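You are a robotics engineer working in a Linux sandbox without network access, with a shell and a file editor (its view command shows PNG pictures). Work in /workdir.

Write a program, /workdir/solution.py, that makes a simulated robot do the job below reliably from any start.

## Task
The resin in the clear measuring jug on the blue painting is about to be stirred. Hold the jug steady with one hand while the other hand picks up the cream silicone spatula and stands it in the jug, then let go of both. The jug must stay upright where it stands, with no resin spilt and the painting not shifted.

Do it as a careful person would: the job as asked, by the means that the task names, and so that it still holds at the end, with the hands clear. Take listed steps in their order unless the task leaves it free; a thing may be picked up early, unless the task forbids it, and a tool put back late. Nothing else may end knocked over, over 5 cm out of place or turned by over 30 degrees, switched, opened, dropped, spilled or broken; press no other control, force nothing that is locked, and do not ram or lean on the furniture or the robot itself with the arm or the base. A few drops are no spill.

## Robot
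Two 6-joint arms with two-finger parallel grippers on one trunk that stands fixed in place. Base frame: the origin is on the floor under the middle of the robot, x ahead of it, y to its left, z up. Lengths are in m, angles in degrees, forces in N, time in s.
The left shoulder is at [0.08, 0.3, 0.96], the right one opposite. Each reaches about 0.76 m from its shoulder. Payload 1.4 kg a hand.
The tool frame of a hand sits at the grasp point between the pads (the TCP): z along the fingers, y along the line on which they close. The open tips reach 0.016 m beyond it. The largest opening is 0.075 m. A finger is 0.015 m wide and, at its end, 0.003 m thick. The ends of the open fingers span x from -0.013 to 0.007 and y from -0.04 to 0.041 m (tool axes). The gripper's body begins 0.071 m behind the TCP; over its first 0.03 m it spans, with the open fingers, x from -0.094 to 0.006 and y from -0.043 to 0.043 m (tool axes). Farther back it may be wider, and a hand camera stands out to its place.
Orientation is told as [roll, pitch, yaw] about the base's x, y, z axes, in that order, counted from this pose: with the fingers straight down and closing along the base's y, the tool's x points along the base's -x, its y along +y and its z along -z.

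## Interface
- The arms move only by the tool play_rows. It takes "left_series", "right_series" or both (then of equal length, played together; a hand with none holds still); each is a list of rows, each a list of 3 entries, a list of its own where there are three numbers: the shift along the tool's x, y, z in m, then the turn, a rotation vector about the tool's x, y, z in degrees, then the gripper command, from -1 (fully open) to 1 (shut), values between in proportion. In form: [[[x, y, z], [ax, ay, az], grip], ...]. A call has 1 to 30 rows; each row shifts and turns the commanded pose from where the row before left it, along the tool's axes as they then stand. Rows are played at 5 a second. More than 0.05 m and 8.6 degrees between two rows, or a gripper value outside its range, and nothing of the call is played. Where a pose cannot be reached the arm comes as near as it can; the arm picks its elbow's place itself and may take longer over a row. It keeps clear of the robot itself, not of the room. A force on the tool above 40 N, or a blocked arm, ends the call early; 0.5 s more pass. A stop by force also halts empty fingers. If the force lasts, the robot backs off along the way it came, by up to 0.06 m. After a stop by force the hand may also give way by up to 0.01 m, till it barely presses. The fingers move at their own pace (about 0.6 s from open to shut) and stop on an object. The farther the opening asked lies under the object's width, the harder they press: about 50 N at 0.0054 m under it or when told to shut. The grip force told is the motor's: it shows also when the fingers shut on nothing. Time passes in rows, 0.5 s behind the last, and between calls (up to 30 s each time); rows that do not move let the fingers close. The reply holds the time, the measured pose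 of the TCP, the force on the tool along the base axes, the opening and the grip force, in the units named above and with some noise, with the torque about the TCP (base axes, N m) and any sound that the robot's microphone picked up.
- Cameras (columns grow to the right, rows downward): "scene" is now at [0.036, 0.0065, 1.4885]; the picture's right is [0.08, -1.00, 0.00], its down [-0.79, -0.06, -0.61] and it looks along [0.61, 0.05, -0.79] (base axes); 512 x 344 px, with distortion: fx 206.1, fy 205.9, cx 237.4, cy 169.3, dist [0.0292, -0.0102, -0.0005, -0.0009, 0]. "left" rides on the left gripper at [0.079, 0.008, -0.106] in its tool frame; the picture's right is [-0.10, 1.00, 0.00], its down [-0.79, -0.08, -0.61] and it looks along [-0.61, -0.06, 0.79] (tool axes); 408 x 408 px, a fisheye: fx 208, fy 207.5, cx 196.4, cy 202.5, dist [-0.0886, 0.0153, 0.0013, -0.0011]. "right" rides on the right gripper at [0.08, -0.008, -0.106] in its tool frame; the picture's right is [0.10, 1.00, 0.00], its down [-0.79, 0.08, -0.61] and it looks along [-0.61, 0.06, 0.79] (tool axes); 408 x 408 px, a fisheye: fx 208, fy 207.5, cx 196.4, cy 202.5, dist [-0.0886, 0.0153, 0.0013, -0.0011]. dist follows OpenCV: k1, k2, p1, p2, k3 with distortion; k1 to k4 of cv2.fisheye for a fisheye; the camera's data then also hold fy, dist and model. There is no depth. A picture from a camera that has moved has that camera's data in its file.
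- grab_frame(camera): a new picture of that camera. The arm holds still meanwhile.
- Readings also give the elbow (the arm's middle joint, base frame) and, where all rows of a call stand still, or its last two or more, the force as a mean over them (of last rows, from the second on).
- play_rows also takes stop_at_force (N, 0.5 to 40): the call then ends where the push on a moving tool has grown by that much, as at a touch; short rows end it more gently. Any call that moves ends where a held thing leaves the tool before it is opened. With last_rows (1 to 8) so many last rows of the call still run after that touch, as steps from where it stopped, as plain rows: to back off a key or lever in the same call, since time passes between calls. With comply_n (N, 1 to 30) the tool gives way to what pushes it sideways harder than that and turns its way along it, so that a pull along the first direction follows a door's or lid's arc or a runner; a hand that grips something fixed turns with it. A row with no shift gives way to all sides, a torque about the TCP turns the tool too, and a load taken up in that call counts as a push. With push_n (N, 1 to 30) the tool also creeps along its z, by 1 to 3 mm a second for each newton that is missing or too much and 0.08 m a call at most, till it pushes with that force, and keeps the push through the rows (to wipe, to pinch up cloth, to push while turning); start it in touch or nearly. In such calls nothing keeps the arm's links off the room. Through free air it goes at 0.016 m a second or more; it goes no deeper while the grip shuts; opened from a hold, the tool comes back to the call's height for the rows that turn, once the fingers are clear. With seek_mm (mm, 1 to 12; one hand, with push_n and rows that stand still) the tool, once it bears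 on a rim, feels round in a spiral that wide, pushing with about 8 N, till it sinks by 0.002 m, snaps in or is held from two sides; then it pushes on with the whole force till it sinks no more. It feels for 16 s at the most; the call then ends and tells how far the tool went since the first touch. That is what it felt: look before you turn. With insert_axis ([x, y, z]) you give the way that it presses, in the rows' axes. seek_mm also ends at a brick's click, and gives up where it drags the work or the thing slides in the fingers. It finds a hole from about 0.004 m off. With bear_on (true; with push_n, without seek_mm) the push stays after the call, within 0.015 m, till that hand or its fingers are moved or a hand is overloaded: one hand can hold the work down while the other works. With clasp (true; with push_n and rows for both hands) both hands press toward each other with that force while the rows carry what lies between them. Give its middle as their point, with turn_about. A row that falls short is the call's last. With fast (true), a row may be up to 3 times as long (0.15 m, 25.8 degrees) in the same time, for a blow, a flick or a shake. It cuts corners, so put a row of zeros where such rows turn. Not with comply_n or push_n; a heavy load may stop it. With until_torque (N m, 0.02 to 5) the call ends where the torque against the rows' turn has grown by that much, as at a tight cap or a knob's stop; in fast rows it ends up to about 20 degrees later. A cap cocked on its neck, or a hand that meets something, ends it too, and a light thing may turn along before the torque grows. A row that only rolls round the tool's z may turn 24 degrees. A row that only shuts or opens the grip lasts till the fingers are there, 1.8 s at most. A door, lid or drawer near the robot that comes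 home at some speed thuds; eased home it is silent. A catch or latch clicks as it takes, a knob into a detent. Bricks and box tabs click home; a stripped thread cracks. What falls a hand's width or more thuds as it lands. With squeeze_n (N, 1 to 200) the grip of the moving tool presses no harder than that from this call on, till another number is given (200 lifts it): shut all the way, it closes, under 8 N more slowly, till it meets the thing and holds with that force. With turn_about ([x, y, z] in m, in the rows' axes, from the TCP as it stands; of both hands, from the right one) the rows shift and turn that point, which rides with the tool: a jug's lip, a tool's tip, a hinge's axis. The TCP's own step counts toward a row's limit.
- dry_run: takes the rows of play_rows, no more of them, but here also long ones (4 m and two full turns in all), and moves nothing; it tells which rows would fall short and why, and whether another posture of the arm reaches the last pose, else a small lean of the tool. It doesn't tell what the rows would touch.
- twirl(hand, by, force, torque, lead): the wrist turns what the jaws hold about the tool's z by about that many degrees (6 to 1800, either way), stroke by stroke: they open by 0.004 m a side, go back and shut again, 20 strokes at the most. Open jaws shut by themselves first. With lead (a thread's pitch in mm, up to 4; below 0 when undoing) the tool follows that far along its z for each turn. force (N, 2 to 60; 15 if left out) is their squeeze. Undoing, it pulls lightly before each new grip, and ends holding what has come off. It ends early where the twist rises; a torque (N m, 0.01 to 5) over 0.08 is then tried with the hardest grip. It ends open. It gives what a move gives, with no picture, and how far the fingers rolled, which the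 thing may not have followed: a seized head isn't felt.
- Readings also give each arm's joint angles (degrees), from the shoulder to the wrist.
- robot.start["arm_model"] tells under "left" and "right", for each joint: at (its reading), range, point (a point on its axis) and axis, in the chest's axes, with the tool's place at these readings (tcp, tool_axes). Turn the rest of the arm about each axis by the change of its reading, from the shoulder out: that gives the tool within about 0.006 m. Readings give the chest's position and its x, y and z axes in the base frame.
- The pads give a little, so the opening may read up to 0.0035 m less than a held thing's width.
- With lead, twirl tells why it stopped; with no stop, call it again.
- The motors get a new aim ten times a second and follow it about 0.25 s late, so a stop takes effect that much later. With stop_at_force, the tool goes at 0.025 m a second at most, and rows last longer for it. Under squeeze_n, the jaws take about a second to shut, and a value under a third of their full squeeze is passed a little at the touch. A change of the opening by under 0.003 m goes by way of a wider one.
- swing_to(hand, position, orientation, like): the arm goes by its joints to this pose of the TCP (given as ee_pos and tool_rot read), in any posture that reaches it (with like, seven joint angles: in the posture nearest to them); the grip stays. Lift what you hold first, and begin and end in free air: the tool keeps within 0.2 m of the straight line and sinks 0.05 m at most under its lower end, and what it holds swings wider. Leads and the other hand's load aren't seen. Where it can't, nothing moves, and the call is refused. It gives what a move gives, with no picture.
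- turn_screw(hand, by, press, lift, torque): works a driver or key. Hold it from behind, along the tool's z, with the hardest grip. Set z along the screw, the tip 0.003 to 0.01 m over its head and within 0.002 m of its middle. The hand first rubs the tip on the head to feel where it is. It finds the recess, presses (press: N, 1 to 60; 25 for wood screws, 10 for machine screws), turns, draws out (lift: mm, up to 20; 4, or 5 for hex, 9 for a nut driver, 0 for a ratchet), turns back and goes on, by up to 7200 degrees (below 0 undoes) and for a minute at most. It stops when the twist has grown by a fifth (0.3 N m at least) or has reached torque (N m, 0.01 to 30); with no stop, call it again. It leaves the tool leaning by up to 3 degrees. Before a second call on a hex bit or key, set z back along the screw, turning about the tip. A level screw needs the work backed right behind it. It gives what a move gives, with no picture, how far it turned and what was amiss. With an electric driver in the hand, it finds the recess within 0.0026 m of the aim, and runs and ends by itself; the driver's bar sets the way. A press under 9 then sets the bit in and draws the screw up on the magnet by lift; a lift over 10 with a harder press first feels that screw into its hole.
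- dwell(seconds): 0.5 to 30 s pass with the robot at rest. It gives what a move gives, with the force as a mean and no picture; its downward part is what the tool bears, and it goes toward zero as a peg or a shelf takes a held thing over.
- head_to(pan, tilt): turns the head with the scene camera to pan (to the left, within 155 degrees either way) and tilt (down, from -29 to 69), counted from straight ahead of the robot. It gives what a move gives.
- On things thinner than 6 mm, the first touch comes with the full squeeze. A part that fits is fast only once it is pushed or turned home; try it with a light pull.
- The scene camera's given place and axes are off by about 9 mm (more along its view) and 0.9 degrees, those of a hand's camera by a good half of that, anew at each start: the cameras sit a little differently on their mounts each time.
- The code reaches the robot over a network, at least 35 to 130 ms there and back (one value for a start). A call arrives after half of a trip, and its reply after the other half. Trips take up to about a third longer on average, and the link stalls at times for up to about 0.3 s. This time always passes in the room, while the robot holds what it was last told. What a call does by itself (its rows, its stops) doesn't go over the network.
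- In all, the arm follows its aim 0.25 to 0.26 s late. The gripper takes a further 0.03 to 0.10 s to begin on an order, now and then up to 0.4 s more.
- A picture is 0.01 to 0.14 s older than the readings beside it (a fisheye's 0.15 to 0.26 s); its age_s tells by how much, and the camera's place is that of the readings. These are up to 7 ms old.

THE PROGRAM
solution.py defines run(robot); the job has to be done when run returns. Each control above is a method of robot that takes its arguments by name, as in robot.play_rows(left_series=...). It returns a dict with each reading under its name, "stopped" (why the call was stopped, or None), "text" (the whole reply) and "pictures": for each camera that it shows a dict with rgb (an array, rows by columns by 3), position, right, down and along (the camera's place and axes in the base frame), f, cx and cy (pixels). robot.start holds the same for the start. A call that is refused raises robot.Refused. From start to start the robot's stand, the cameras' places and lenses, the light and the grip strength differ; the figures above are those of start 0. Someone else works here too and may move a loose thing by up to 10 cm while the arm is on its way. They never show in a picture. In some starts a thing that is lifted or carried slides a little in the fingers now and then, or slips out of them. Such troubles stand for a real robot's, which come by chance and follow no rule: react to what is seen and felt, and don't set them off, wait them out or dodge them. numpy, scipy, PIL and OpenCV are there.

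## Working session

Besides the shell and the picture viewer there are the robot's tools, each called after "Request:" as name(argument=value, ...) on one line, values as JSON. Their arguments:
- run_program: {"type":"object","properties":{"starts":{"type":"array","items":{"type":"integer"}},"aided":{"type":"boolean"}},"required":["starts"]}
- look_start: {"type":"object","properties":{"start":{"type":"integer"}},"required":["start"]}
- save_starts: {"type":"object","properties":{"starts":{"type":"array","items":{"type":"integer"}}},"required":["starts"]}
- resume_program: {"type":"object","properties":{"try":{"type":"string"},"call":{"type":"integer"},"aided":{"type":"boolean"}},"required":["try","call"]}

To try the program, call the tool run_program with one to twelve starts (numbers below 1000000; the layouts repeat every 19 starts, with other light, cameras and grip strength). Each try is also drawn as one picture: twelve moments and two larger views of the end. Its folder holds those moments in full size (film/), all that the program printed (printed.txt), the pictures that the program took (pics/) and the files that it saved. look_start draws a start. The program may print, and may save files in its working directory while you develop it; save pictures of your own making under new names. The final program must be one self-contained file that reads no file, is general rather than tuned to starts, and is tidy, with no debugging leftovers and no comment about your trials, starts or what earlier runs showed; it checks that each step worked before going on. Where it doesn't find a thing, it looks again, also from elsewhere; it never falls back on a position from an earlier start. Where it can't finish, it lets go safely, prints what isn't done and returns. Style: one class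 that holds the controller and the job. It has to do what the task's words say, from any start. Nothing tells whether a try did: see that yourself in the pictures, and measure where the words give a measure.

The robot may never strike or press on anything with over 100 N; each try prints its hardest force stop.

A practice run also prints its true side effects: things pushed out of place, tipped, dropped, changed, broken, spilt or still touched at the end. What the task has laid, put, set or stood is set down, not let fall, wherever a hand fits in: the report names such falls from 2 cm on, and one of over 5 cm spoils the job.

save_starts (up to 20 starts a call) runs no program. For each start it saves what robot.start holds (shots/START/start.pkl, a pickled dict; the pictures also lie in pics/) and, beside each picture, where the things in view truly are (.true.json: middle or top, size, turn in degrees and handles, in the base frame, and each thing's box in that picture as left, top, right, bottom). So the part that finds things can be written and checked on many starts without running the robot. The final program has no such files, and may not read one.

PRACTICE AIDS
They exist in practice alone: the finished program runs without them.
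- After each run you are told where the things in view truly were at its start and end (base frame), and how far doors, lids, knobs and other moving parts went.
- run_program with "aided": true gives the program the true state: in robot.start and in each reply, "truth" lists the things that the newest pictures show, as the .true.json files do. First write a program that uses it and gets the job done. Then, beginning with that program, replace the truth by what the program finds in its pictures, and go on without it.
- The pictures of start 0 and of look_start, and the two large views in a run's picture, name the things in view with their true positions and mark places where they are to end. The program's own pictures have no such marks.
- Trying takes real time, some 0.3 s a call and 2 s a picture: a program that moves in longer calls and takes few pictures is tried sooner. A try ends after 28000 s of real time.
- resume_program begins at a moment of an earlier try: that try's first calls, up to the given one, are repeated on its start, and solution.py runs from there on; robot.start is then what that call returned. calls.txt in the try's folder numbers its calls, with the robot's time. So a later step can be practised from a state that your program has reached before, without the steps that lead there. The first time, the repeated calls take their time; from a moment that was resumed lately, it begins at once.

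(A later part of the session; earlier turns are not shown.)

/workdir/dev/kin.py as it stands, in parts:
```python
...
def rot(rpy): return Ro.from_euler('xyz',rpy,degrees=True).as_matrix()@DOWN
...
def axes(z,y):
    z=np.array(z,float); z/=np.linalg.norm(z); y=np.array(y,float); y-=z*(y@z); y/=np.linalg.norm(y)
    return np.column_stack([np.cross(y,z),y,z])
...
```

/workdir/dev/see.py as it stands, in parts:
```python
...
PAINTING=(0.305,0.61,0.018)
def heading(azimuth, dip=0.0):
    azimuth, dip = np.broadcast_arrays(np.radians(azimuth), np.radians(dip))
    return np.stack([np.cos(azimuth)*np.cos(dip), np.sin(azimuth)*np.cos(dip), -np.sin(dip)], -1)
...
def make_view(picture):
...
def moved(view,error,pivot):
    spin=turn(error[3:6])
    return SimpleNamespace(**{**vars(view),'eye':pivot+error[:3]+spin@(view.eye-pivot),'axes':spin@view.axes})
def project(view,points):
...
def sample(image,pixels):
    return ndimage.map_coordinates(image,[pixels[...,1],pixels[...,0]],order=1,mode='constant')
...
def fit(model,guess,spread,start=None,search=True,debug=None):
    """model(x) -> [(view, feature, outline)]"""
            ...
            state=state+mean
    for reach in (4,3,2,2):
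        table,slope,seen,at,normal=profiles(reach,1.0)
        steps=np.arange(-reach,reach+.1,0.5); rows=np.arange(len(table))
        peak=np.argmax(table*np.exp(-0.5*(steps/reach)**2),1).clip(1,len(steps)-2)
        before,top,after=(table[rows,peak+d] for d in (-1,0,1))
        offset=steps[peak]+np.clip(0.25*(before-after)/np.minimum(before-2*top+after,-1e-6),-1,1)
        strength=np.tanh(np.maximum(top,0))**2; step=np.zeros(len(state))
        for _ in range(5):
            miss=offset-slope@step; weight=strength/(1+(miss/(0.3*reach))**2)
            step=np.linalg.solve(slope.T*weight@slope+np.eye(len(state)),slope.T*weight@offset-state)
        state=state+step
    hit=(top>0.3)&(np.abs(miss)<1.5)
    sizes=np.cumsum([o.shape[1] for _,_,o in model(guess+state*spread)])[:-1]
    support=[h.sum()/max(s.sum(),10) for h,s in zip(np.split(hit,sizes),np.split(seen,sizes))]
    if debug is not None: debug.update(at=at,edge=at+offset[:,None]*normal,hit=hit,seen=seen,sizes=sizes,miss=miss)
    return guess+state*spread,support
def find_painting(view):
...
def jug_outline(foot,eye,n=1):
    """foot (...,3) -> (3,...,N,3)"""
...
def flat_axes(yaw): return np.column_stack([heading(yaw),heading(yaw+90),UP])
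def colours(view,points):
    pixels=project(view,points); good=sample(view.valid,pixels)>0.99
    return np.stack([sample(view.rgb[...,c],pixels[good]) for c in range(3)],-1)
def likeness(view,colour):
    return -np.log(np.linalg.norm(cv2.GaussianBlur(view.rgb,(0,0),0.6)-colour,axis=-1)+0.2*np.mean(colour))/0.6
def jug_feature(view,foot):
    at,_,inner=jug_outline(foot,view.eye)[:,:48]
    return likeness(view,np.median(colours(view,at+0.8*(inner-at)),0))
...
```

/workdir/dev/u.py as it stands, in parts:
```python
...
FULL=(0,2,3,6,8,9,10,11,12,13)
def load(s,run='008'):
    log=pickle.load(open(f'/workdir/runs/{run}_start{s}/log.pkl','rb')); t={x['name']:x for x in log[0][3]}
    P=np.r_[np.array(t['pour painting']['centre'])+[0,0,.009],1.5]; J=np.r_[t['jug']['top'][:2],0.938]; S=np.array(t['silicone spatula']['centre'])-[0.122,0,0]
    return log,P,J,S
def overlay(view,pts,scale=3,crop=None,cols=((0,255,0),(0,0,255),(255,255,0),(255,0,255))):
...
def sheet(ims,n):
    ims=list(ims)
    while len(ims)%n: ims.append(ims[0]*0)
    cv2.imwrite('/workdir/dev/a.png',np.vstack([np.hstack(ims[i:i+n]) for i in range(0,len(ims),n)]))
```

View /workdir/dev/a.png

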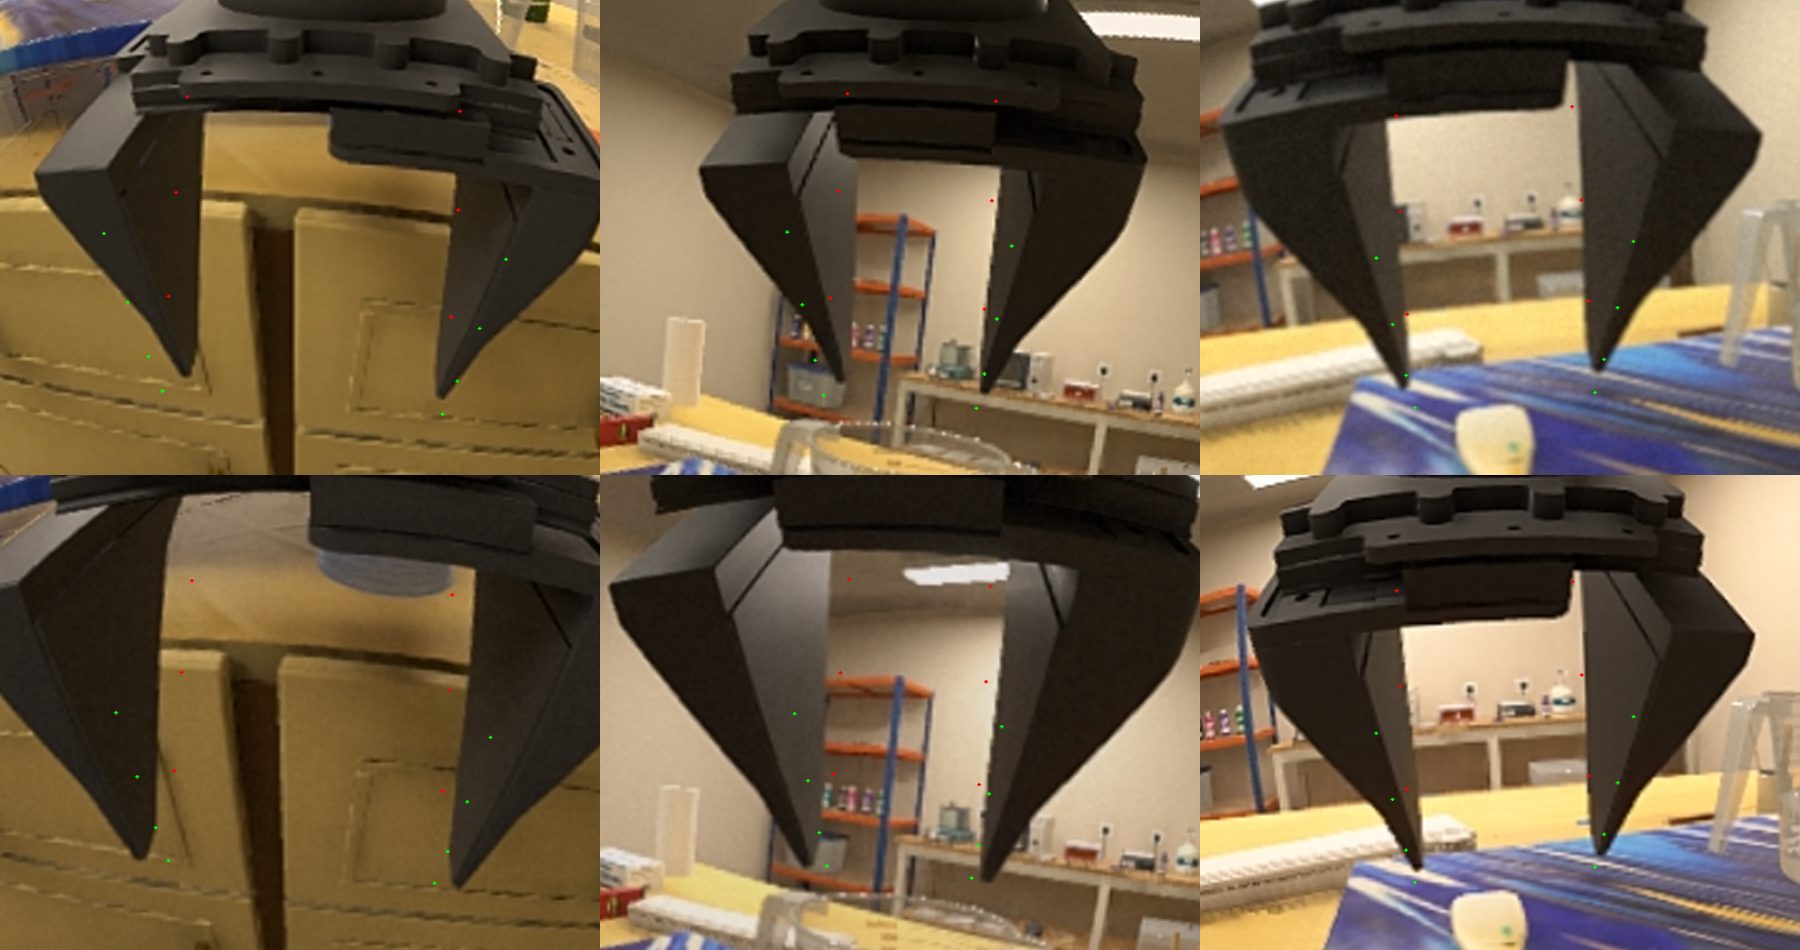

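```bash
cd /workdir; cat > dev/p5.py <<'E'
from u import *
def finger(m,w):
    parts=[]
    for sg in (-1,1):
        z=np.linspace(-0.028,0.014,22); inner=np.c_[np.interp(z,[-0.028,0,0.016],m[:3]),0*z,z]
        z=np.linspace(-0.036,0.014,26); outer=np.c_[np.interp(z,[-0.036,0,0.016],[0.007,m[3],m[4]]),np.interp(z,[-0.036,-0.018,0,0.016],m[5:9]),z]
        tip=np.c_[[m[9]]*3,[0.0006,0.001,0.0014],[0.016]*3]
        for at,inw in ((inner,[0,1e-3,0]),(outer,[0,-1e-3,0]),(tip,[0,0,-1e-3])):
            o=np.array([at,at+0.1*np.gradient(at,axis=0),at+inw]); o[...,1]=sg*(o[...,1]+w/2); parts.append(o)
    return np.concatenate(parts,1)
def dark(v): return -np.log(v.rgb[...,0]+25)/0.5
def toolview(c,p,r):
    v=make_view(p); tcp=np.array(r[c+'_ee_pos']); R=rot(r[c+'_tool_rot'])
    v.eye=R.T@(v.eye-tcp); v.axes=R.T@v.axes; v.f=dark(v); v.w=r[c+'_grip_width']; return v
cams={}
for s in range(19):
    st=pickle.load(open(f'/workdir/shots/{s}/start.pkl','rb'))
    for c in ('left','right'): cams[s,c]=[toolview(c,st['pictures'][c],st)]
for s in FULL:
    log=load(s)[0]
    for i in (1,4,11,39): cams[s,log[i][0]].append(toolview(*log[i][:3]))
m=np.array([-0.04,-0.014,-0.002,0.005,0.001,0.02,0.013,0.007,0.002,0.0]); E={}
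def shift(v,x): return moved(v,np.r_[v.axes@x[:3],0,0,0],v.eye)
for it in range(3):
    for k,vs in cams.items():
        E[k],sup=fit(lambda x:[(shift(v,x),v.f,finger(m,v.w)) for v in vs],np.zeros(3),[.004,.004,.009])
    K=list(cams)
    def model(x): return [(shift(v,x[10+3*i:]),v.f,F[v.w]) for F in [{w:finger(x[:10],w) for w in {v.w for k in K for v in cams[k]}}] for i,k in enumerate(K) for v in cams[k]]
    x,sup=fit(model,np.r_[m,np.zeros(3*len(K))],[.003]*10+[.003,.003,.008]*len(K),start=np.r_[m,np.concatenate([E[k] for k in K])],search=False)
    m=x[:10]; e=x[10:].reshape(-1,3)*1000; print(m*1000,'mean',e.mean(0),'sd',e.std(0),'sup',np.mean(sup).round(2),np.min(sup).round(2))
ims=[]
for s in FULL:
    for c in ('right','left'):
        o=[]
        for v in cams[s,c][:2]:
            x,sup=fit(lambda x:[(shift(v,x),v.f,finger(m,v.w))],np.zeros(3),[.004,.004,.009]); o.append(f'{x*1000} {sup[0]:.2f}')
            if s in (12,13) and len(ims)<6: ims.append(overlay(shift(v,x),[finger(m,v.w)[0]],2.5,(90,70,330,260)))
        print(s,c,*o,end='   ')
    print()
sheet(ims,3)
E
cd dev; time python p5.py
```

```text
[-33.5 -15.7  -0.3   6.4   6.5  15.6   8.    4.3   1.8  -1.5] mean [ 0.6  1.3 -2. ] sd [3.1 2.6 8.3] sup 0.87 0.59
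[-32.  -14.4   6.9   7.2   6.4  15.1   7.3   3.8   1.6  -2.2] mean [ 0.6  2.1 -3.5] sd [3.1 2.5 8.2] sup 0.85 0.6
[-31.6 -13.9   8.2   7.4   6.4  15.2   7.3   3.8   1.7  -2.3] mean [ 0.6  2.2 -3.9] sd [3.1 2.6 8.3] sup 0.84 0.6
0 right [-1.6  4.6 -9.6] 0.77 [-1.5  3.7 -4.5] 0.79   0 left [ 1.1 -1.4 -3.4] 0.90 [ 1.2 -1.8 -1.4] 0.89   
2 right [-2.5  0.7 -7.1] 0.91 [-2.8  0.7 -3.1] 0.79   2 left [-0.4 -0.6 -8.5] 0.77 [-0.  -0.5 -8.2] 0.89   
3 right [ 2.3  7.3 -2. ] 0.85 [2.1 4.8 4.4] 0.86   3 left [0.6 1.8 6.8] 0.87 [1.  1.  7.8] 0.91   
6 right [ -0.8   1.1 -10. ] 0.75 [-0.7  1.  -6. ] 0.81   6 left [-4.9  0.6 -5.4] 0.79 [-4.7  0.6 -5.2] 0.96   
8 right [ 3.5  5.2 10.1] 0.91 [ 2.7  4.2 13.4] 0.87   8 left [ -4.6   3.4 -13.6] 0.78 [ -4.8   2.4 -12.4] 0.92   
9 right [ -2.9   1.5 -23.4] 0.89 [ -2.5   1.5 -18.2] 0.77   9 left [3.8 2.6 0.3] 0.89 [3.9 2.5 0.9] 0.86   
10 right [ 0.1  6.1 -2.5] 0.91 [-0.3  4.9  1.7] 0.88   10 left [-0.   4.1 -2.3] 0.87 [ 0.4  3.6 -0.8] 0.89   
11 right [ 6.9 -3.2 -2.1] 0.90 [ 6.8 -4.1  3.9] 0.83   11 left [6.3 4.5 0.5] 0.86 [6.4 3.9 1.8] 0.87   
12 right [  3.5   1.8 -24.3] 0.89 [  3.6   1.4 -20.9] 0.87   12 left [-1.3 -2.1 -1.5] 0.86 [-0.9 -2.4 -1.2] 0.86   
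13 right [-0.8  2.1 14.4] 0.87 [-0.5  1.6 16.9] 0.81   13 left [  1.5   1.3 -10.9] 0.85 [ 1.3  0.7 -9.8] 0.91   
real	0m17.830s
user	0m24.318s
sys	0m0.344s
```

View /workdir/dev/a.png

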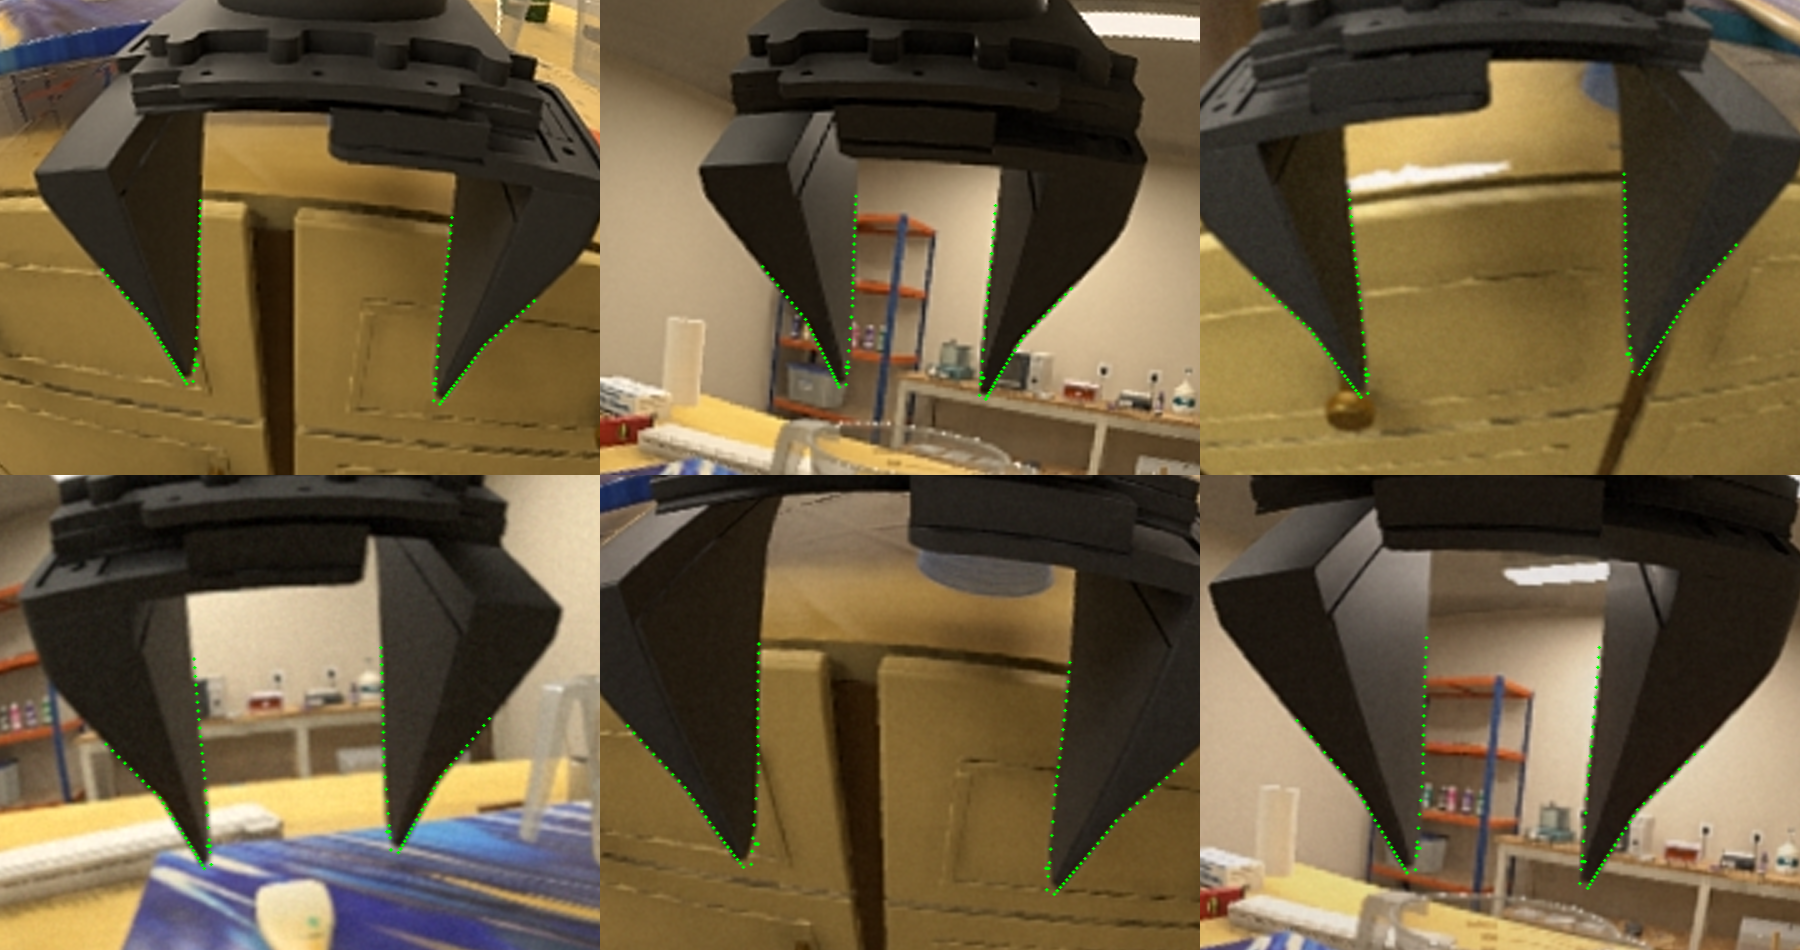

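```bash
cd /workdir; python - <<'E'
s=open('dev/p5.py').read()
a=s.index("def finger"); b=s.index("def toolview")
s=s[:a]+'''Z=np.array([-28,0,12,15.5,15.5,0,-18,-36])*1e-3
def finger(m,w):
    V=np.c_[m[:8],m[8:16],Z]; parts=[]
    line=np.concatenate([np.linspace(a,b,n,endpoint=False)+(b-a)/(2*n) for a,b,n in zip(V,V[1:],(12,6,3,3,8,8,8))])
    o=np.array([line,line+0.1*np.gradient(line,axis=0),0.99*line+0.01*np.array([0,0.003,-0.01])])+[0,w/2,0]
    return np.concatenate([o,o*[1,-1,1]],1)
def dark(v): return -np.sqrt(np.minimum(v.rgb[...,0],160))/2.5
'''+s[b:]
s=s.replace("m=np.array([-0.04,-0.014,-0.002,0.005,0.001,0.02,0.013,0.007,0.002,0.0])","m=m0=np.array([-35,-14,-4,1,2,7,7,7, 0,0,0,0.2,1.7,4,8,16])*1e-3")
a=s.index("    def model(x)"); b=s.index("ims=[]")
s=s[:a]+'''    def model(x):
        F={w:finger(x[:16],w) for w in {v.w for k in K for v in cams[k]}}; e=x[16:].reshape(-1,3); e=e-e.mean(0)
        return [(shift(v,e[i]),v.f,F[v.w]) for i,k in enumerate(K) for v in cams[k]]
    x,sup=fit(model,np.r_[m0,np.zeros(3*len(K))],[.002]*5+[.0002]*3+[.002]*8+[.003,.003,.008]*len(K),start=np.r_[m,np.concatenate([E[k] for k in K])],search=False)
    m=x[:16]; e=x[16:].reshape(-1,3)*1000; print(m*1000,'mean',np.mean([E[k] for k in K],0)*1000,'sd',e.std(0),'sup',np.mean(sup).round(2),np.min(sup).round(2))
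'''+s[b:]
s=s.replace("range(3):","range(5):")
open('dev/p5.py','w').write(s)
E
cd dev; time python p5.py
```

```text
[-43.1 -19.7  -6.9   4.6   5.7   6.5   7.1   6.8   1.7   0.2  -0.2   0.    2.3   4.2   7.8  16.2] mean [ 0.6  1.3 -2.2] sd [4.5 2.9 9.3] sup 0.9 0.17
[-43.2 -19.9  -6.2   5.1   5.3   6.5   7.1   6.8   1.7   0.3  -0.4   0.2   2.6   4.2   7.9  16.3] mean [0.6 0.2 0.6] sd [4.5 2.9 9.4] sup 0.9 0.18
[-43.1 -19.8  -6.1   5.1   5.3   6.5   7.1   6.8   1.7   0.3  -0.3   0.2   2.6   4.2   7.9  16.3] mean [0.6 0.2 0.6] sd [4.6 2.9 9.3] sup 0.9 0.1
[-43.1 -19.8  -6.1   5.1   5.3   6.5   7.1   6.8   1.7   0.3  -0.4   0.2   2.6   4.2   7.9  16.3] mean [0.6 0.2 0.5] sd [4.6 2.9 9.3] sup 0.9 0.11
[-43.1 -19.8  -6.1   5.1   5.3   6.5   7.1   6.8   1.7   0.3  -0.4   0.2   2.6   4.2   7.9  16.3] mean [0.6 0.2 0.6] sd [4.6 2.9 9.3] sup 0.9 0.11
0 right [-1.6  3.  -5.9] 0.86 [-1.5  2.8 -3.2] 0.86   0 left [ 1.2 -3.3  1.1] 1.00 [ 1.4 -3.6  2.9] 0.99   
2 right [-2.7 -1.2 -2.5] 1.00 [-2.9 -0.4 -0.8] 0.85   2 left [-0.2 -2.5 -4.1] 0.90 [ 0.1 -2.2 -4.1] 0.96   
3 right [2.2 5.2 2.9] 0.95 [2.  3.5 7. ] 0.91   3 left [ 0.7 -0.1 11.3] 1.00 [ 1.1 -1.1 12.8] 0.95   
6 right [-0.9 -0.7 -5.9] 0.85 [-0.8 -0.1 -3.8] 0.91   6 left [-4.8 -1.2 -1.2] 0.90 [-4.5 -1.1 -1. ] 0.98   
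8 right [ 3.3  3.  15. ] 1.00 [ 2.6  2.4 17.6] 0.97   8 left [-4.5  1.5 -9.2] 0.91 [-4.6  0.4 -7.4] 0.99   
9 right [ -3.1  -0.4 -19.1] 0.99 [ -2.6   0.5 -16.5] 0.88   9 left [3.9 0.7 4.9] 0.93 [4.  0.4 5.8] 0.95   
10 right [-0.   4.   2.3] 1.00 [-0.4  3.3  5.5] 0.99   10 left [0.1 2.  2.4] 0.95 [0.6 1.4 4.4] 1.00   
11 right [ 6.8 -5.2  2.7] 0.99 [ 6.8 -5.2  6.1] 0.88   11 left [6.5 2.5 5. ] 0.96 [6.5 2.1 6. ] 0.98   
12 right [  3.3  -0.2 -19.7] 0.99 [  3.5  -0.2 -17.4] 0.97   12 left [-1.2 -3.9  2.7] 0.94 [-0.8 -4.4  3.6] 0.97   
13 right [-1.  -0.1 19.4] 1.00 [-0.5 -0.1 20.7] 0.89   13 left [ 1.6 -0.6 -6.6] 0.97 [ 1.4 -1.2 -5.4] 1.00   
real	0m25.664s
user	0m36.175s
sys	0m0.284s
```

```bash
cd /workdir; cat >> dev/see.py <<'E'
FINGER=np.array([[-43.1,1.7,-28],[-19.8,0.3,0],[-6.1,-0.4,12],[5.1,0.2,15.5],[5.3,2.6,15.5],[6.5,4.2,0],[7.1,7.9,-18],[6.8,16.3,-36]])/1000
def finger_outline(width):
    line=np.concatenate([a+(b-a)*(np.arange(n)[:,None]+.5)/n for a,b,n in zip(FINGER,FINGER[1:],(12,6,3,3,8,8,8))])
    o=np.array([line,line+0.1*np.gradient(line,axis=0),0.99*line+0.01*np.array([0,0.003,-0.01])])+[0,width/2,0]
    return np.concatenate([o,o*[1,-1,1]],1)
def darkness(v): return -np.sqrt(np.minimum(v.rgb[...,0],160))/2.5
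E
cat > dev/p6.py <<'E'
from u import *
def toolview(c,p,r):
    v=make_view(p); tcp=np.array(r[c+'_ee_pos']); R=rot(r[c+'_tool_rot'])
    v.eye=R.T@(v.eye-tcp); v.axes=R.T@v.axes; v.f=darkness(v); v.w=r[c+'_grip_width']; return v
def shift(v,x): return moved(v,np.r_[v.axes@x[:3],0,0,0],v.eye)
ims=[]
for s in range(19):
    st=pickle.load(open(f'/workdir/shots/{s}/start.pkl','rb'))
    for c in ('left','right'):
        v=toolview(c,st['pictures'][c],st)
        x,sup=fit(lambda x:[(shift(v,x),v.f,finger_outline(v.w))],np.zeros(3),[.004,.004,.009])
        if sup[0]<0.85 or np.abs(x[:2]).max()>0.007:
            print(s,c,x*1000,sup); ims.append(overlay(shift(v,x),[finger_outline(v.w)[0],project(v,finger_outline(v.w)[0])],1.5,(50,40,360,280)))
sheet(ims,4)
E
cd dev; python p6.py
```

```text
16 right [ 8.1  2.8 -1.8] [np.float64(0.9895833333333334)]
```

View /workdir/dev/a.png

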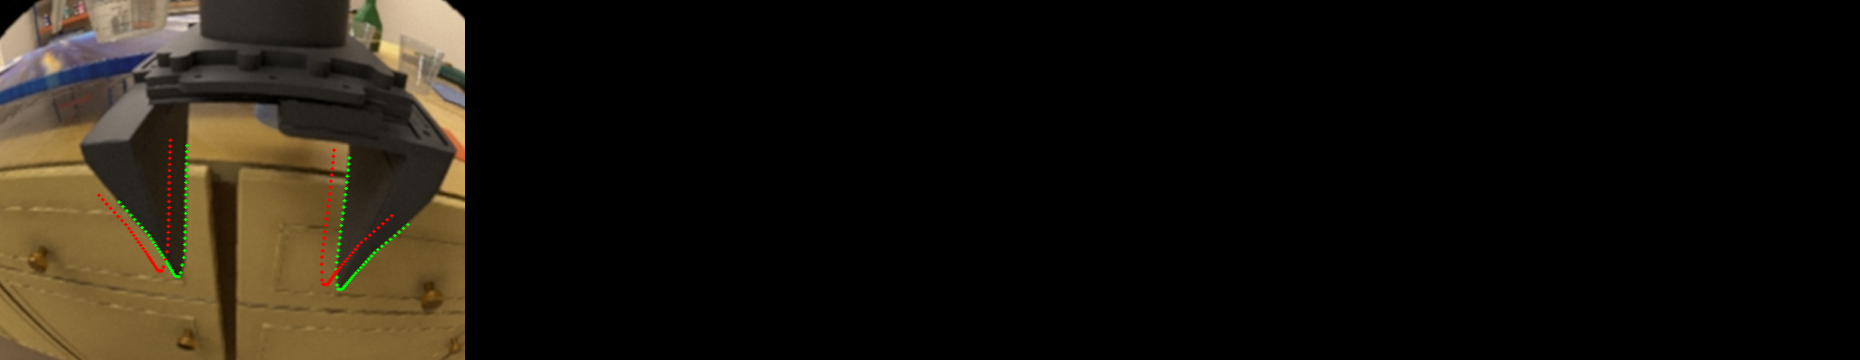

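```bash
cd /workdir; cat >> dev/see.py <<'E'
def contrast(view,feature,outline,gap=1.2):
    at,ahead,inner=project(view,outline)
    normal=(ahead-at)[...,::-1]*[1,-1]
    normal*=(gap*np.sign(((at-inner)*normal).sum(-1))/(np.linalg.norm(normal,axis=-1)+1e-12))[...,None]
    return np.tanh(sample(feature,at-normal)-sample(feature,at+normal))*sample(view.valid,at)
def greyness(view):
    rgb=cv2.GaussianBlur(view.rgb,(0,0),0.8); level=np.median(rgb.mean(-1))
    return -np.log(np.ptp(rgb,axis=-1)+0.3*np.abs(rgb.mean(-1)-level)+0.15*level)/0.6
def on_painting(P,step,margin):
    a,b=np.meshgrid(*(np.arange(margin-size/2,size/2-margin,step) for size in PAINTING[:2]))
    return P[:3]+a.reshape(-1,1)*heading(P[3])+b.reshape(-1,1)*heading(P[3]+90)
def find_jug(view,P):
    places=on_painting(P,0.004,0.03)
    score=contrast(view,greyness(view),jug_outline(places,view.eye),1.5).mean(-1)
    best=places[np.argmax(score)]; second=score[np.linalg.norm(places-best,axis=1)>0.04].max()
    feature=jug_feature(view,best)
    x,sup=fit(lambda x:[(view,feature,jug_outline(np.r_[x,P[2]],view.eye))],best[:2],[.004,.004],search=False)
    return np.r_[x,P[2]],sup[0],score.max(),second,best
def scene(picture):
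    v=make_view(picture); x,sup,_=find_painting(v)
    return moved(v,np.r_[0,0,0,x[4:],0],v.eye),x[:4]
E
cat > dev/p7.py <<'E'
from u import *
import glob,json
def rel(P,p): return (p-P[:3])@flat_axes(P[3])
ims=[]
for s in (0,2,3,4,6,7,8,9,10,11,12,13):
    log,P,J,S=load(s); o=[]
    for i in (0,5,10):
        if i>=len(log): continue
        v,Q=scene(log[i][1]); t0=time.time(); j,sup,sc,sec,best=find_jug(v,Q)
        o.append(f'{(rel(Q,best)-rel(P,J))[:2]*1000} {(rel(Q,j)-rel(P,J))[:2]*1000} {sup:.2f} {sc:.2f}/{sec:.2f}')
        if i==0 and s in (0,4,11):
            g=greyness(v); uv=project(v,j).astype(int); crop=(uv[0]-70,uv[1]-70,uv[0]+50,uv[1]+30)
            ims.append(overlay(v,[jug_outline(j,v.eye)[0]],5,crop))
            v.rgb=np.dstack([np.clip((g+8.5)*80,0,255)]*3); ims.append(overlay(v,[],5,crop))
    print(s,*o,'%.2f'%(time.time()-t0),sep=' | ')
sheet(ims[::2]+ims[1::2],3)
E
cd dev; python p7.py
```

```text
0 | [-5.4  0.7] [-3.1  0.7] 0.80 0.33/0.30 | [ 134.6 -171.3] [ 135.6 -172.9] 0.34 0.39/0.31 | [-69.4   0.7] [-68.1   1.3] 0.42 0.30/0.30 | 0.29
2 | [-69.4  12.7] [-68.6  18.9] 0.49 0.36/0.29 | [-69.4  12.7] [-69.1  18.4] 0.44 0.35/0.29 | [-69.4  12.7] [-68.7  19. ] 0.50 0.36/0.29 | 0.29
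3 | [-5.4  4.7] [-3.7  3.6] 0.78 0.37/0.27 | [-5.4  4.7] [-3.5  3.6] 0.76 0.38/0.27 | [-5.4  4.7] [-3.   3.7] 0.74 0.31/0.28 | 0.29
4 | [-73.4   8.7] [-75.1  10.5] 0.45 0.35/0.30 | 0.32
6 | [-1.4  0.7] [-1.2  1.4] 0.81 0.39/0.26 | [-1.4  0.7] [-1.1  1.2] 0.75 0.36/0.34 | [-1.4  0.7] [-1.2  1.3] 0.78 0.38/0.28 | 0.29
7 | [-73.4   8.7] [-75.4  10. ] 0.55 0.36/0.27 | 0.29
8 | [-69.4   8.7] [-69.9  15.9] 0.43 0.34/0.32 | [-73.4  12.7] [-72.5  17.6] 0.49 0.34/0.32 | [-69.4   8.7] [-69.9  15.8] 0.45 0.33/0.33 | 0.30
9 | [-109.4  328.7] [-110.4  328.9] 0.25 0.33/0.33 | [-69.4  12.7] [-67.   20.9] 0.39 0.33/0.33 | [-109.4  328.7] [-110.5  328.9] 0.28 0.33/0.32 | 0.28
10 | [-73.4   8.7] [-73.1  11.5] 0.53 0.35/0.27 | [-73.4   8.7] [-72.9  11.4] 0.49 0.34/0.30 | [-73.4   8.7] [-72.8  11.3] 0.49 0.32/0.27 | 0.28
11 | [-69.4   8.7] [-70.   11.8] 0.43 0.36/0.29 | [-69.4   8.7] [-70.   11.5] 0.44 0.36/0.29 | [-69.4   8.7] [-70.2  10.4] 0.51 0.37/0.29 | 0.29
12 | [-69.4  12.7] [-67.9  19.7] 0.52 0.38/0.36 | [-65.4  12.7] [-65.1  20.4] 0.53 0.39/0.35 | [-65.4  12.7] [-65.3  19.7] 0.52 0.39/0.35 | 0.31
13 | [-69.4  16.7] [-68.1  22.4] 0.49 0.32/0.30 | [-69.4  16.7] [-67.5  23. ] 0.50 0.33/0.30 | [-65.4  16.7] [-64.9  23.3] 0.49 0.33/0.30 | 0.32
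```

View /workdir/dev/a.png

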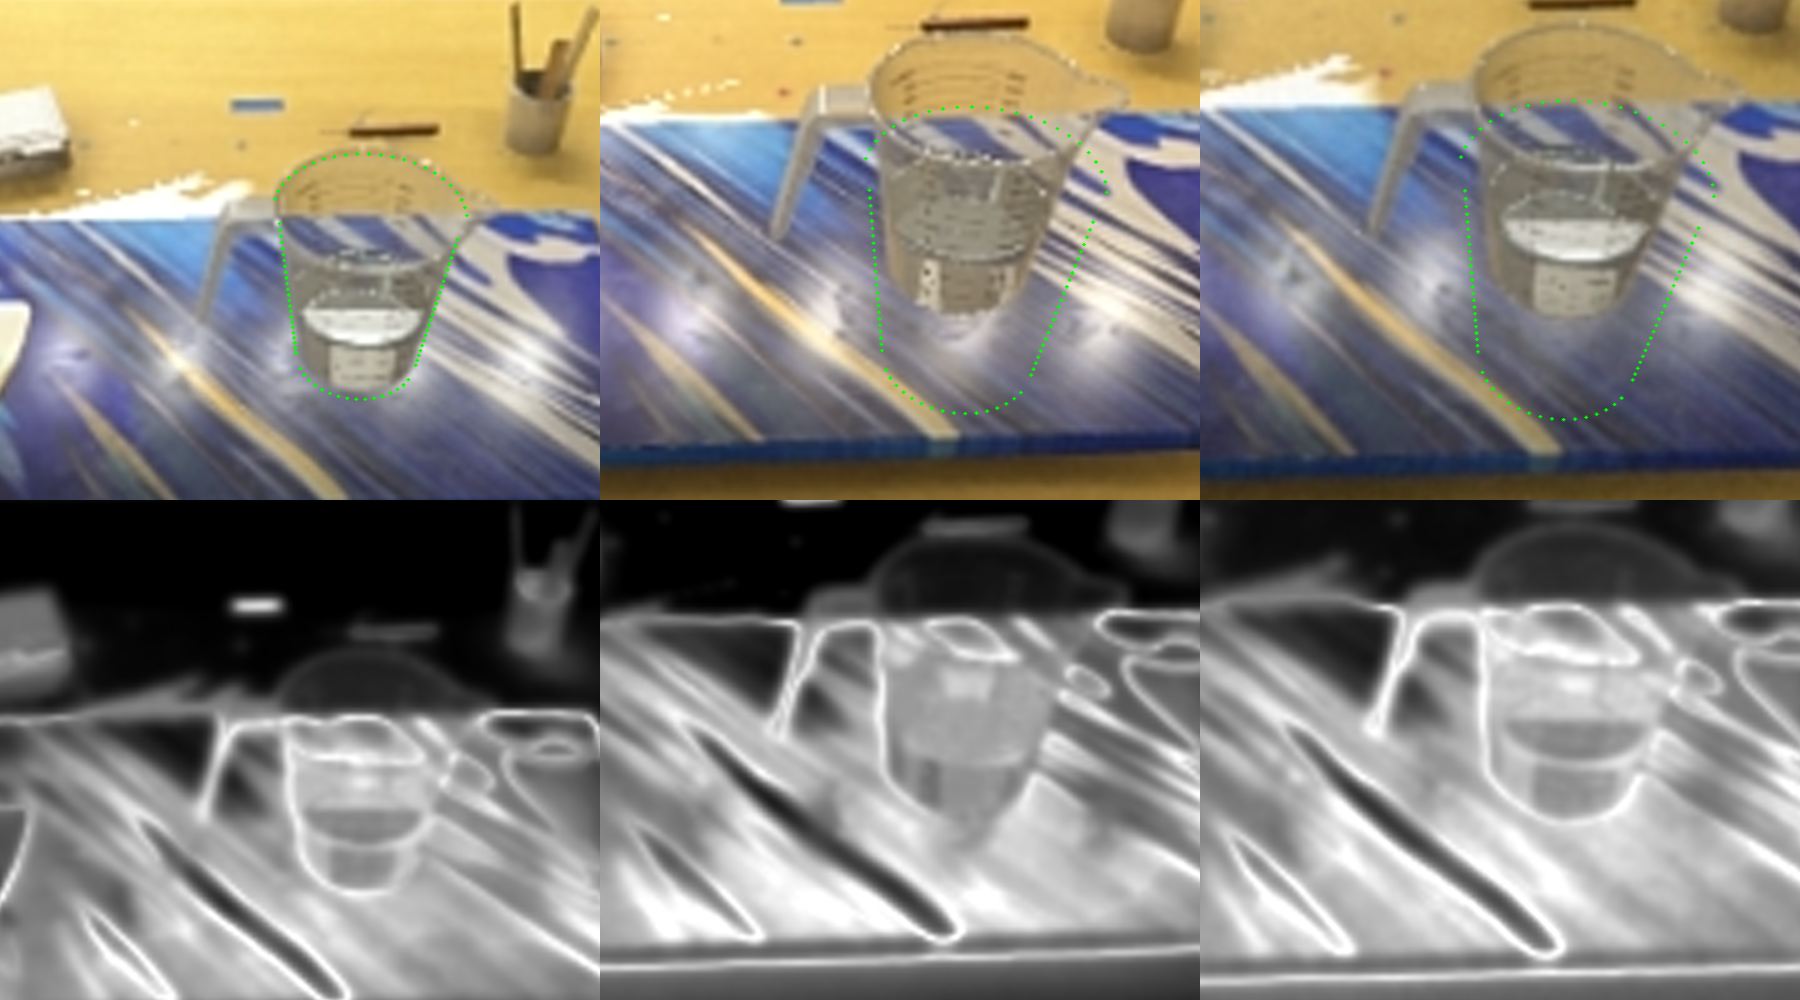

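```bash
cd /workdir; cat > dev/p8.py <<'E'
from u import *
np.set_printoptions(precision=2)
for s in (0,2,3,4,6,7,8,9,10,11,12,13):
    log,P,J,S=load(s)
    v,Q=scene(log[0][1]); to=lambda p:Q[:3]+flat_axes(Q[3])@((p-P[:3])@flat_axes(P[3]))
    j=to(J); at,_,inner=jug_outline(j,v.eye)[:,:48]; c=np.median(colours(v,at+0.8*(inner-at)),0)
    pc=colours(v,on_painting(Q,0.005,0.01)); 
    sp=[np.median(colours(v,to(S)+np.linspace(a,b,10)[:,None]*[1,0,0]),0).round() for a,b in ((0.01,0.04),(0.06,0.14),(0.2,0.235))]
    print(s,c.round(),'paint mean',pc.mean(0).round(),c/pc.mean(0),'spat',*sp)
E
cd dev; python p8.py
```

```text
0 [131. 129. 120.] paint mean [132. 134. 150.] [0.99 0.96 0.8 ] spat [176. 142.  88.] [239. 205. 137.] [246. 241. 213.]
2 [139. 128. 116.] paint mean [128. 127. 142.] [1.09 1.01 0.82] spat [174. 139.  87.] [232. 191. 131.] [246. 233. 205.]
3 [145. 141. 136.] paint mean [142. 143. 163.] [1.02 0.98 0.84] spat [186. 152.  99.] [241. 215. 155.] [246. 245. 228.]
4 [143. 131. 116.] paint mean [141. 138. 148.] [1.01 0.95 0.78] spat [207. 163. 101.] [253. 230. 169.] [254. 246. 213.]
6 [122. 117. 113.] paint mean [114. 115. 136.] [1.08 1.02 0.83] spat [148. 121.  77.] [202. 173. 122.] [215. 209. 194.]
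7 [155. 145. 142.] paint mean [149. 147. 173.] [1.04 0.98 0.83] spat [225. 178. 119.] [255. 242. 192.] [255. 253. 240.]
8 [140. 137. 125.] paint mean [132. 138. 157.] [1.06 1.   0.8 ] spat [184. 153.  97.] [242. 214. 150.] [247. 250. 224.]
9 [124. 119. 109.] paint mean [121. 123. 140.] [1.02 0.97 0.78] spat [167. 134.  82.] [221. 186. 126.] [231. 225. 202.]
10 [146. 142. 133.] paint mean [138. 140. 159.] [1.06 1.01 0.83] spat [195. 156.  98.] [241. 211. 149.] [248. 243. 223.]
11 [121. 115. 106.] paint mean [120. 120. 134.] [1.01 0.96 0.79] spat [171. 137.  83.] [219. 182. 122.] [232. 224. 194.]
12 [125. 111.  97.] paint mean [119. 113. 121.] [1.05 0.99 0.8 ] spat [172. 130.  74.] [225. 179. 115.] [228. 210. 173.]
13 [145. 135. 123.] paint mean [142. 139. 152.] [1.02 0.98 0.81] spat [203. 163. 104.] [239. 210. 155.] [252. 246. 219.]
```

```bash
cd /workdir; python - <<'E'
s=open('dev/see.py').read()
a=s.index("def find_jug"); b=s.index("def scene")
s=s[:a]+'''def light(view,P): return colours(view,on_painting(P,0.005,0.01)).mean(0)
def find_jug(view,P):
    places=on_painting(P,0.004,0.03)
    feature=likeness(view,light(view,P)*[1.04,0.985,0.81])
    score=contrast(view,feature,jug_outline(places,view.eye),1.2).mean(-1)
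    best=places[np.argmax(score)]; second=score[np.linalg.norm(places-best,axis=1)>0.04].max()
    x,sup=fit(lambda x:[(view,feature,jug_outline(np.r_[x,P[2]],view.eye))],best[:2],[.004,.004],search=False)
    return np.r_[x,P[2]],sup[0],score.max(),second,best
'''+s[b:]
open('dev/see.py','w').write(s)
s=open('dev/p7.py').read()
s=s.replace("g=greyness(v);","g=likeness(v,light(v,Q)*[1.04,0.985,0.81]);")
open('dev/p7.py','w').write(s)
E
cd dev; python p7.py
```

```text
0 | [-1.4  0.7] [-1.2  0.3] 0.81 0.57/0.30 | [-1.4  0.7] [-0.6  0.4] 0.80 0.55/0.29 | [-1.4  0.7] [-0.4 -0.1] 0.76 0.56/0.29 | 0.28
2 | [-1.4  0.7] [-2.5  2.5] 0.58 0.36/0.33 | [-1.4  0.7] [-2.6  2.6] 0.57 0.35/0.33 | [-1.4  0.7] [-2.3  2.5] 0.58 0.36/0.32 | 0.26
3 | [-1.4  4.7] [-1.   2.7] 0.82 0.51/0.27 | [-1.4  4.7] [-1.3  2.9] 0.78 0.50/0.28 | [-1.4  4.7] [-0.8  3.3] 0.81 0.52/0.26 | 0.26
4 | [ 2.6 -3.3] [ 2.4 -0.5] 0.82 0.47/0.31 | 0.28
6 | [-1.4  0.7] [0.6 1. ] 0.80 0.49/0.31 | [-1.4  0.7] [0.6 0.9] 0.74 0.46/0.31 | [2.6 0.7] [3.3 0.2] 0.74 0.49/0.30 | 0.40
7 | [ 2.6 -3.3] [ 3.2 -1.8] 0.81 0.48/0.32 | 0.27
8 | [-1.4  0.7] [-1.9  1.5] 0.64 0.41/0.33 | [-1.4  0.7] [-2.2  1.7] 0.65 0.40/0.33 | [-5.4  0.7] [-5.   1.1] 0.57 0.37/0.32 | 0.28
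9 | [-1.4  0.7] [-2.2  1.5] 0.83 0.51/0.32 | [-1.4  0.7] [-1.8  1.6] 0.82 0.51/0.33 | [-1.4  0.7] [-2.1  1.6] 0.78 0.52/0.35 | 0.26
10 | [-17.4   4.7] [-15.6   4.8] 0.56 0.36/0.32 | [-21.4   4.7] [-19.2   6.3] 0.51 0.36/0.32 | [-21.4   4.7] [-20.8   5.5] 0.58 0.37/0.30 | 0.26
11 | [ 2.6 -3.3] [ 0.3 -1.4] 0.69 0.41/0.31 | [ 2.6 -3.3] [ 0.2 -1.3] 0.69 0.40/0.31 | [-5.4  0.7] [-5.8  0.4] 0.58 0.39/0.33 | 0.32
12 | [-5.4  0.7] [-5.8  1.3] 0.61 0.38/0.33 | [-5.4  0.7] [-5.5  1.2] 0.62 0.39/0.34 | [-13.4   4.7] [-11.5   4.4] 0.62 0.38/0.36 | 0.30
13 | [-1.4  0.7] [-2.   3.2] 0.66 0.40/0.32 | [-1.4  0.7] [-1.7  3. ] 0.69 0.41/0.32 | [-1.4  4.7] [-2.2  4.2] 0.61 0.41/0.35 | 0.35
```

```bash
cd /workdir; cat > dev/p9.py <<'E'
from u import *
ims=[]
for s in (2,10,12):
    log,P,J,S=load(s)
    v,Q=scene(log[0][1]); to=lambda p:Q[:3]+flat_axes(Q[3])@((p-P[:3])@flat_axes(P[3]))
    j=to(J); uv=project(v,j).astype(int); crop=(uv[0]-45,uv[1]-60,uv[0]+40,uv[1]+20)
    g=likeness(v,light(v,Q)*[1.04,0.985,0.81])
    hd=j+np.array([[0,0.065,0.13],[0,0.09,0.13],[0,0.105,0.125],[0,0.11,0.1],[0,0.113,0.07],[0,0.115,0.04],[0,-0.087,0.14]])
    ims.append(overlay(v,[jug_outline(j,v.eye)[0],hd],7,crop))
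    v.rgb=np.dstack([np.clip((g+8.7)*70,0,255)]*3); ims.append(overlay(v,[jug_outline(j,v.eye)[0]],7,crop))
sheet(ims[::2]+ims[1::2],3)
E
cd dev; python p9.py
```

```text
(no output)
```

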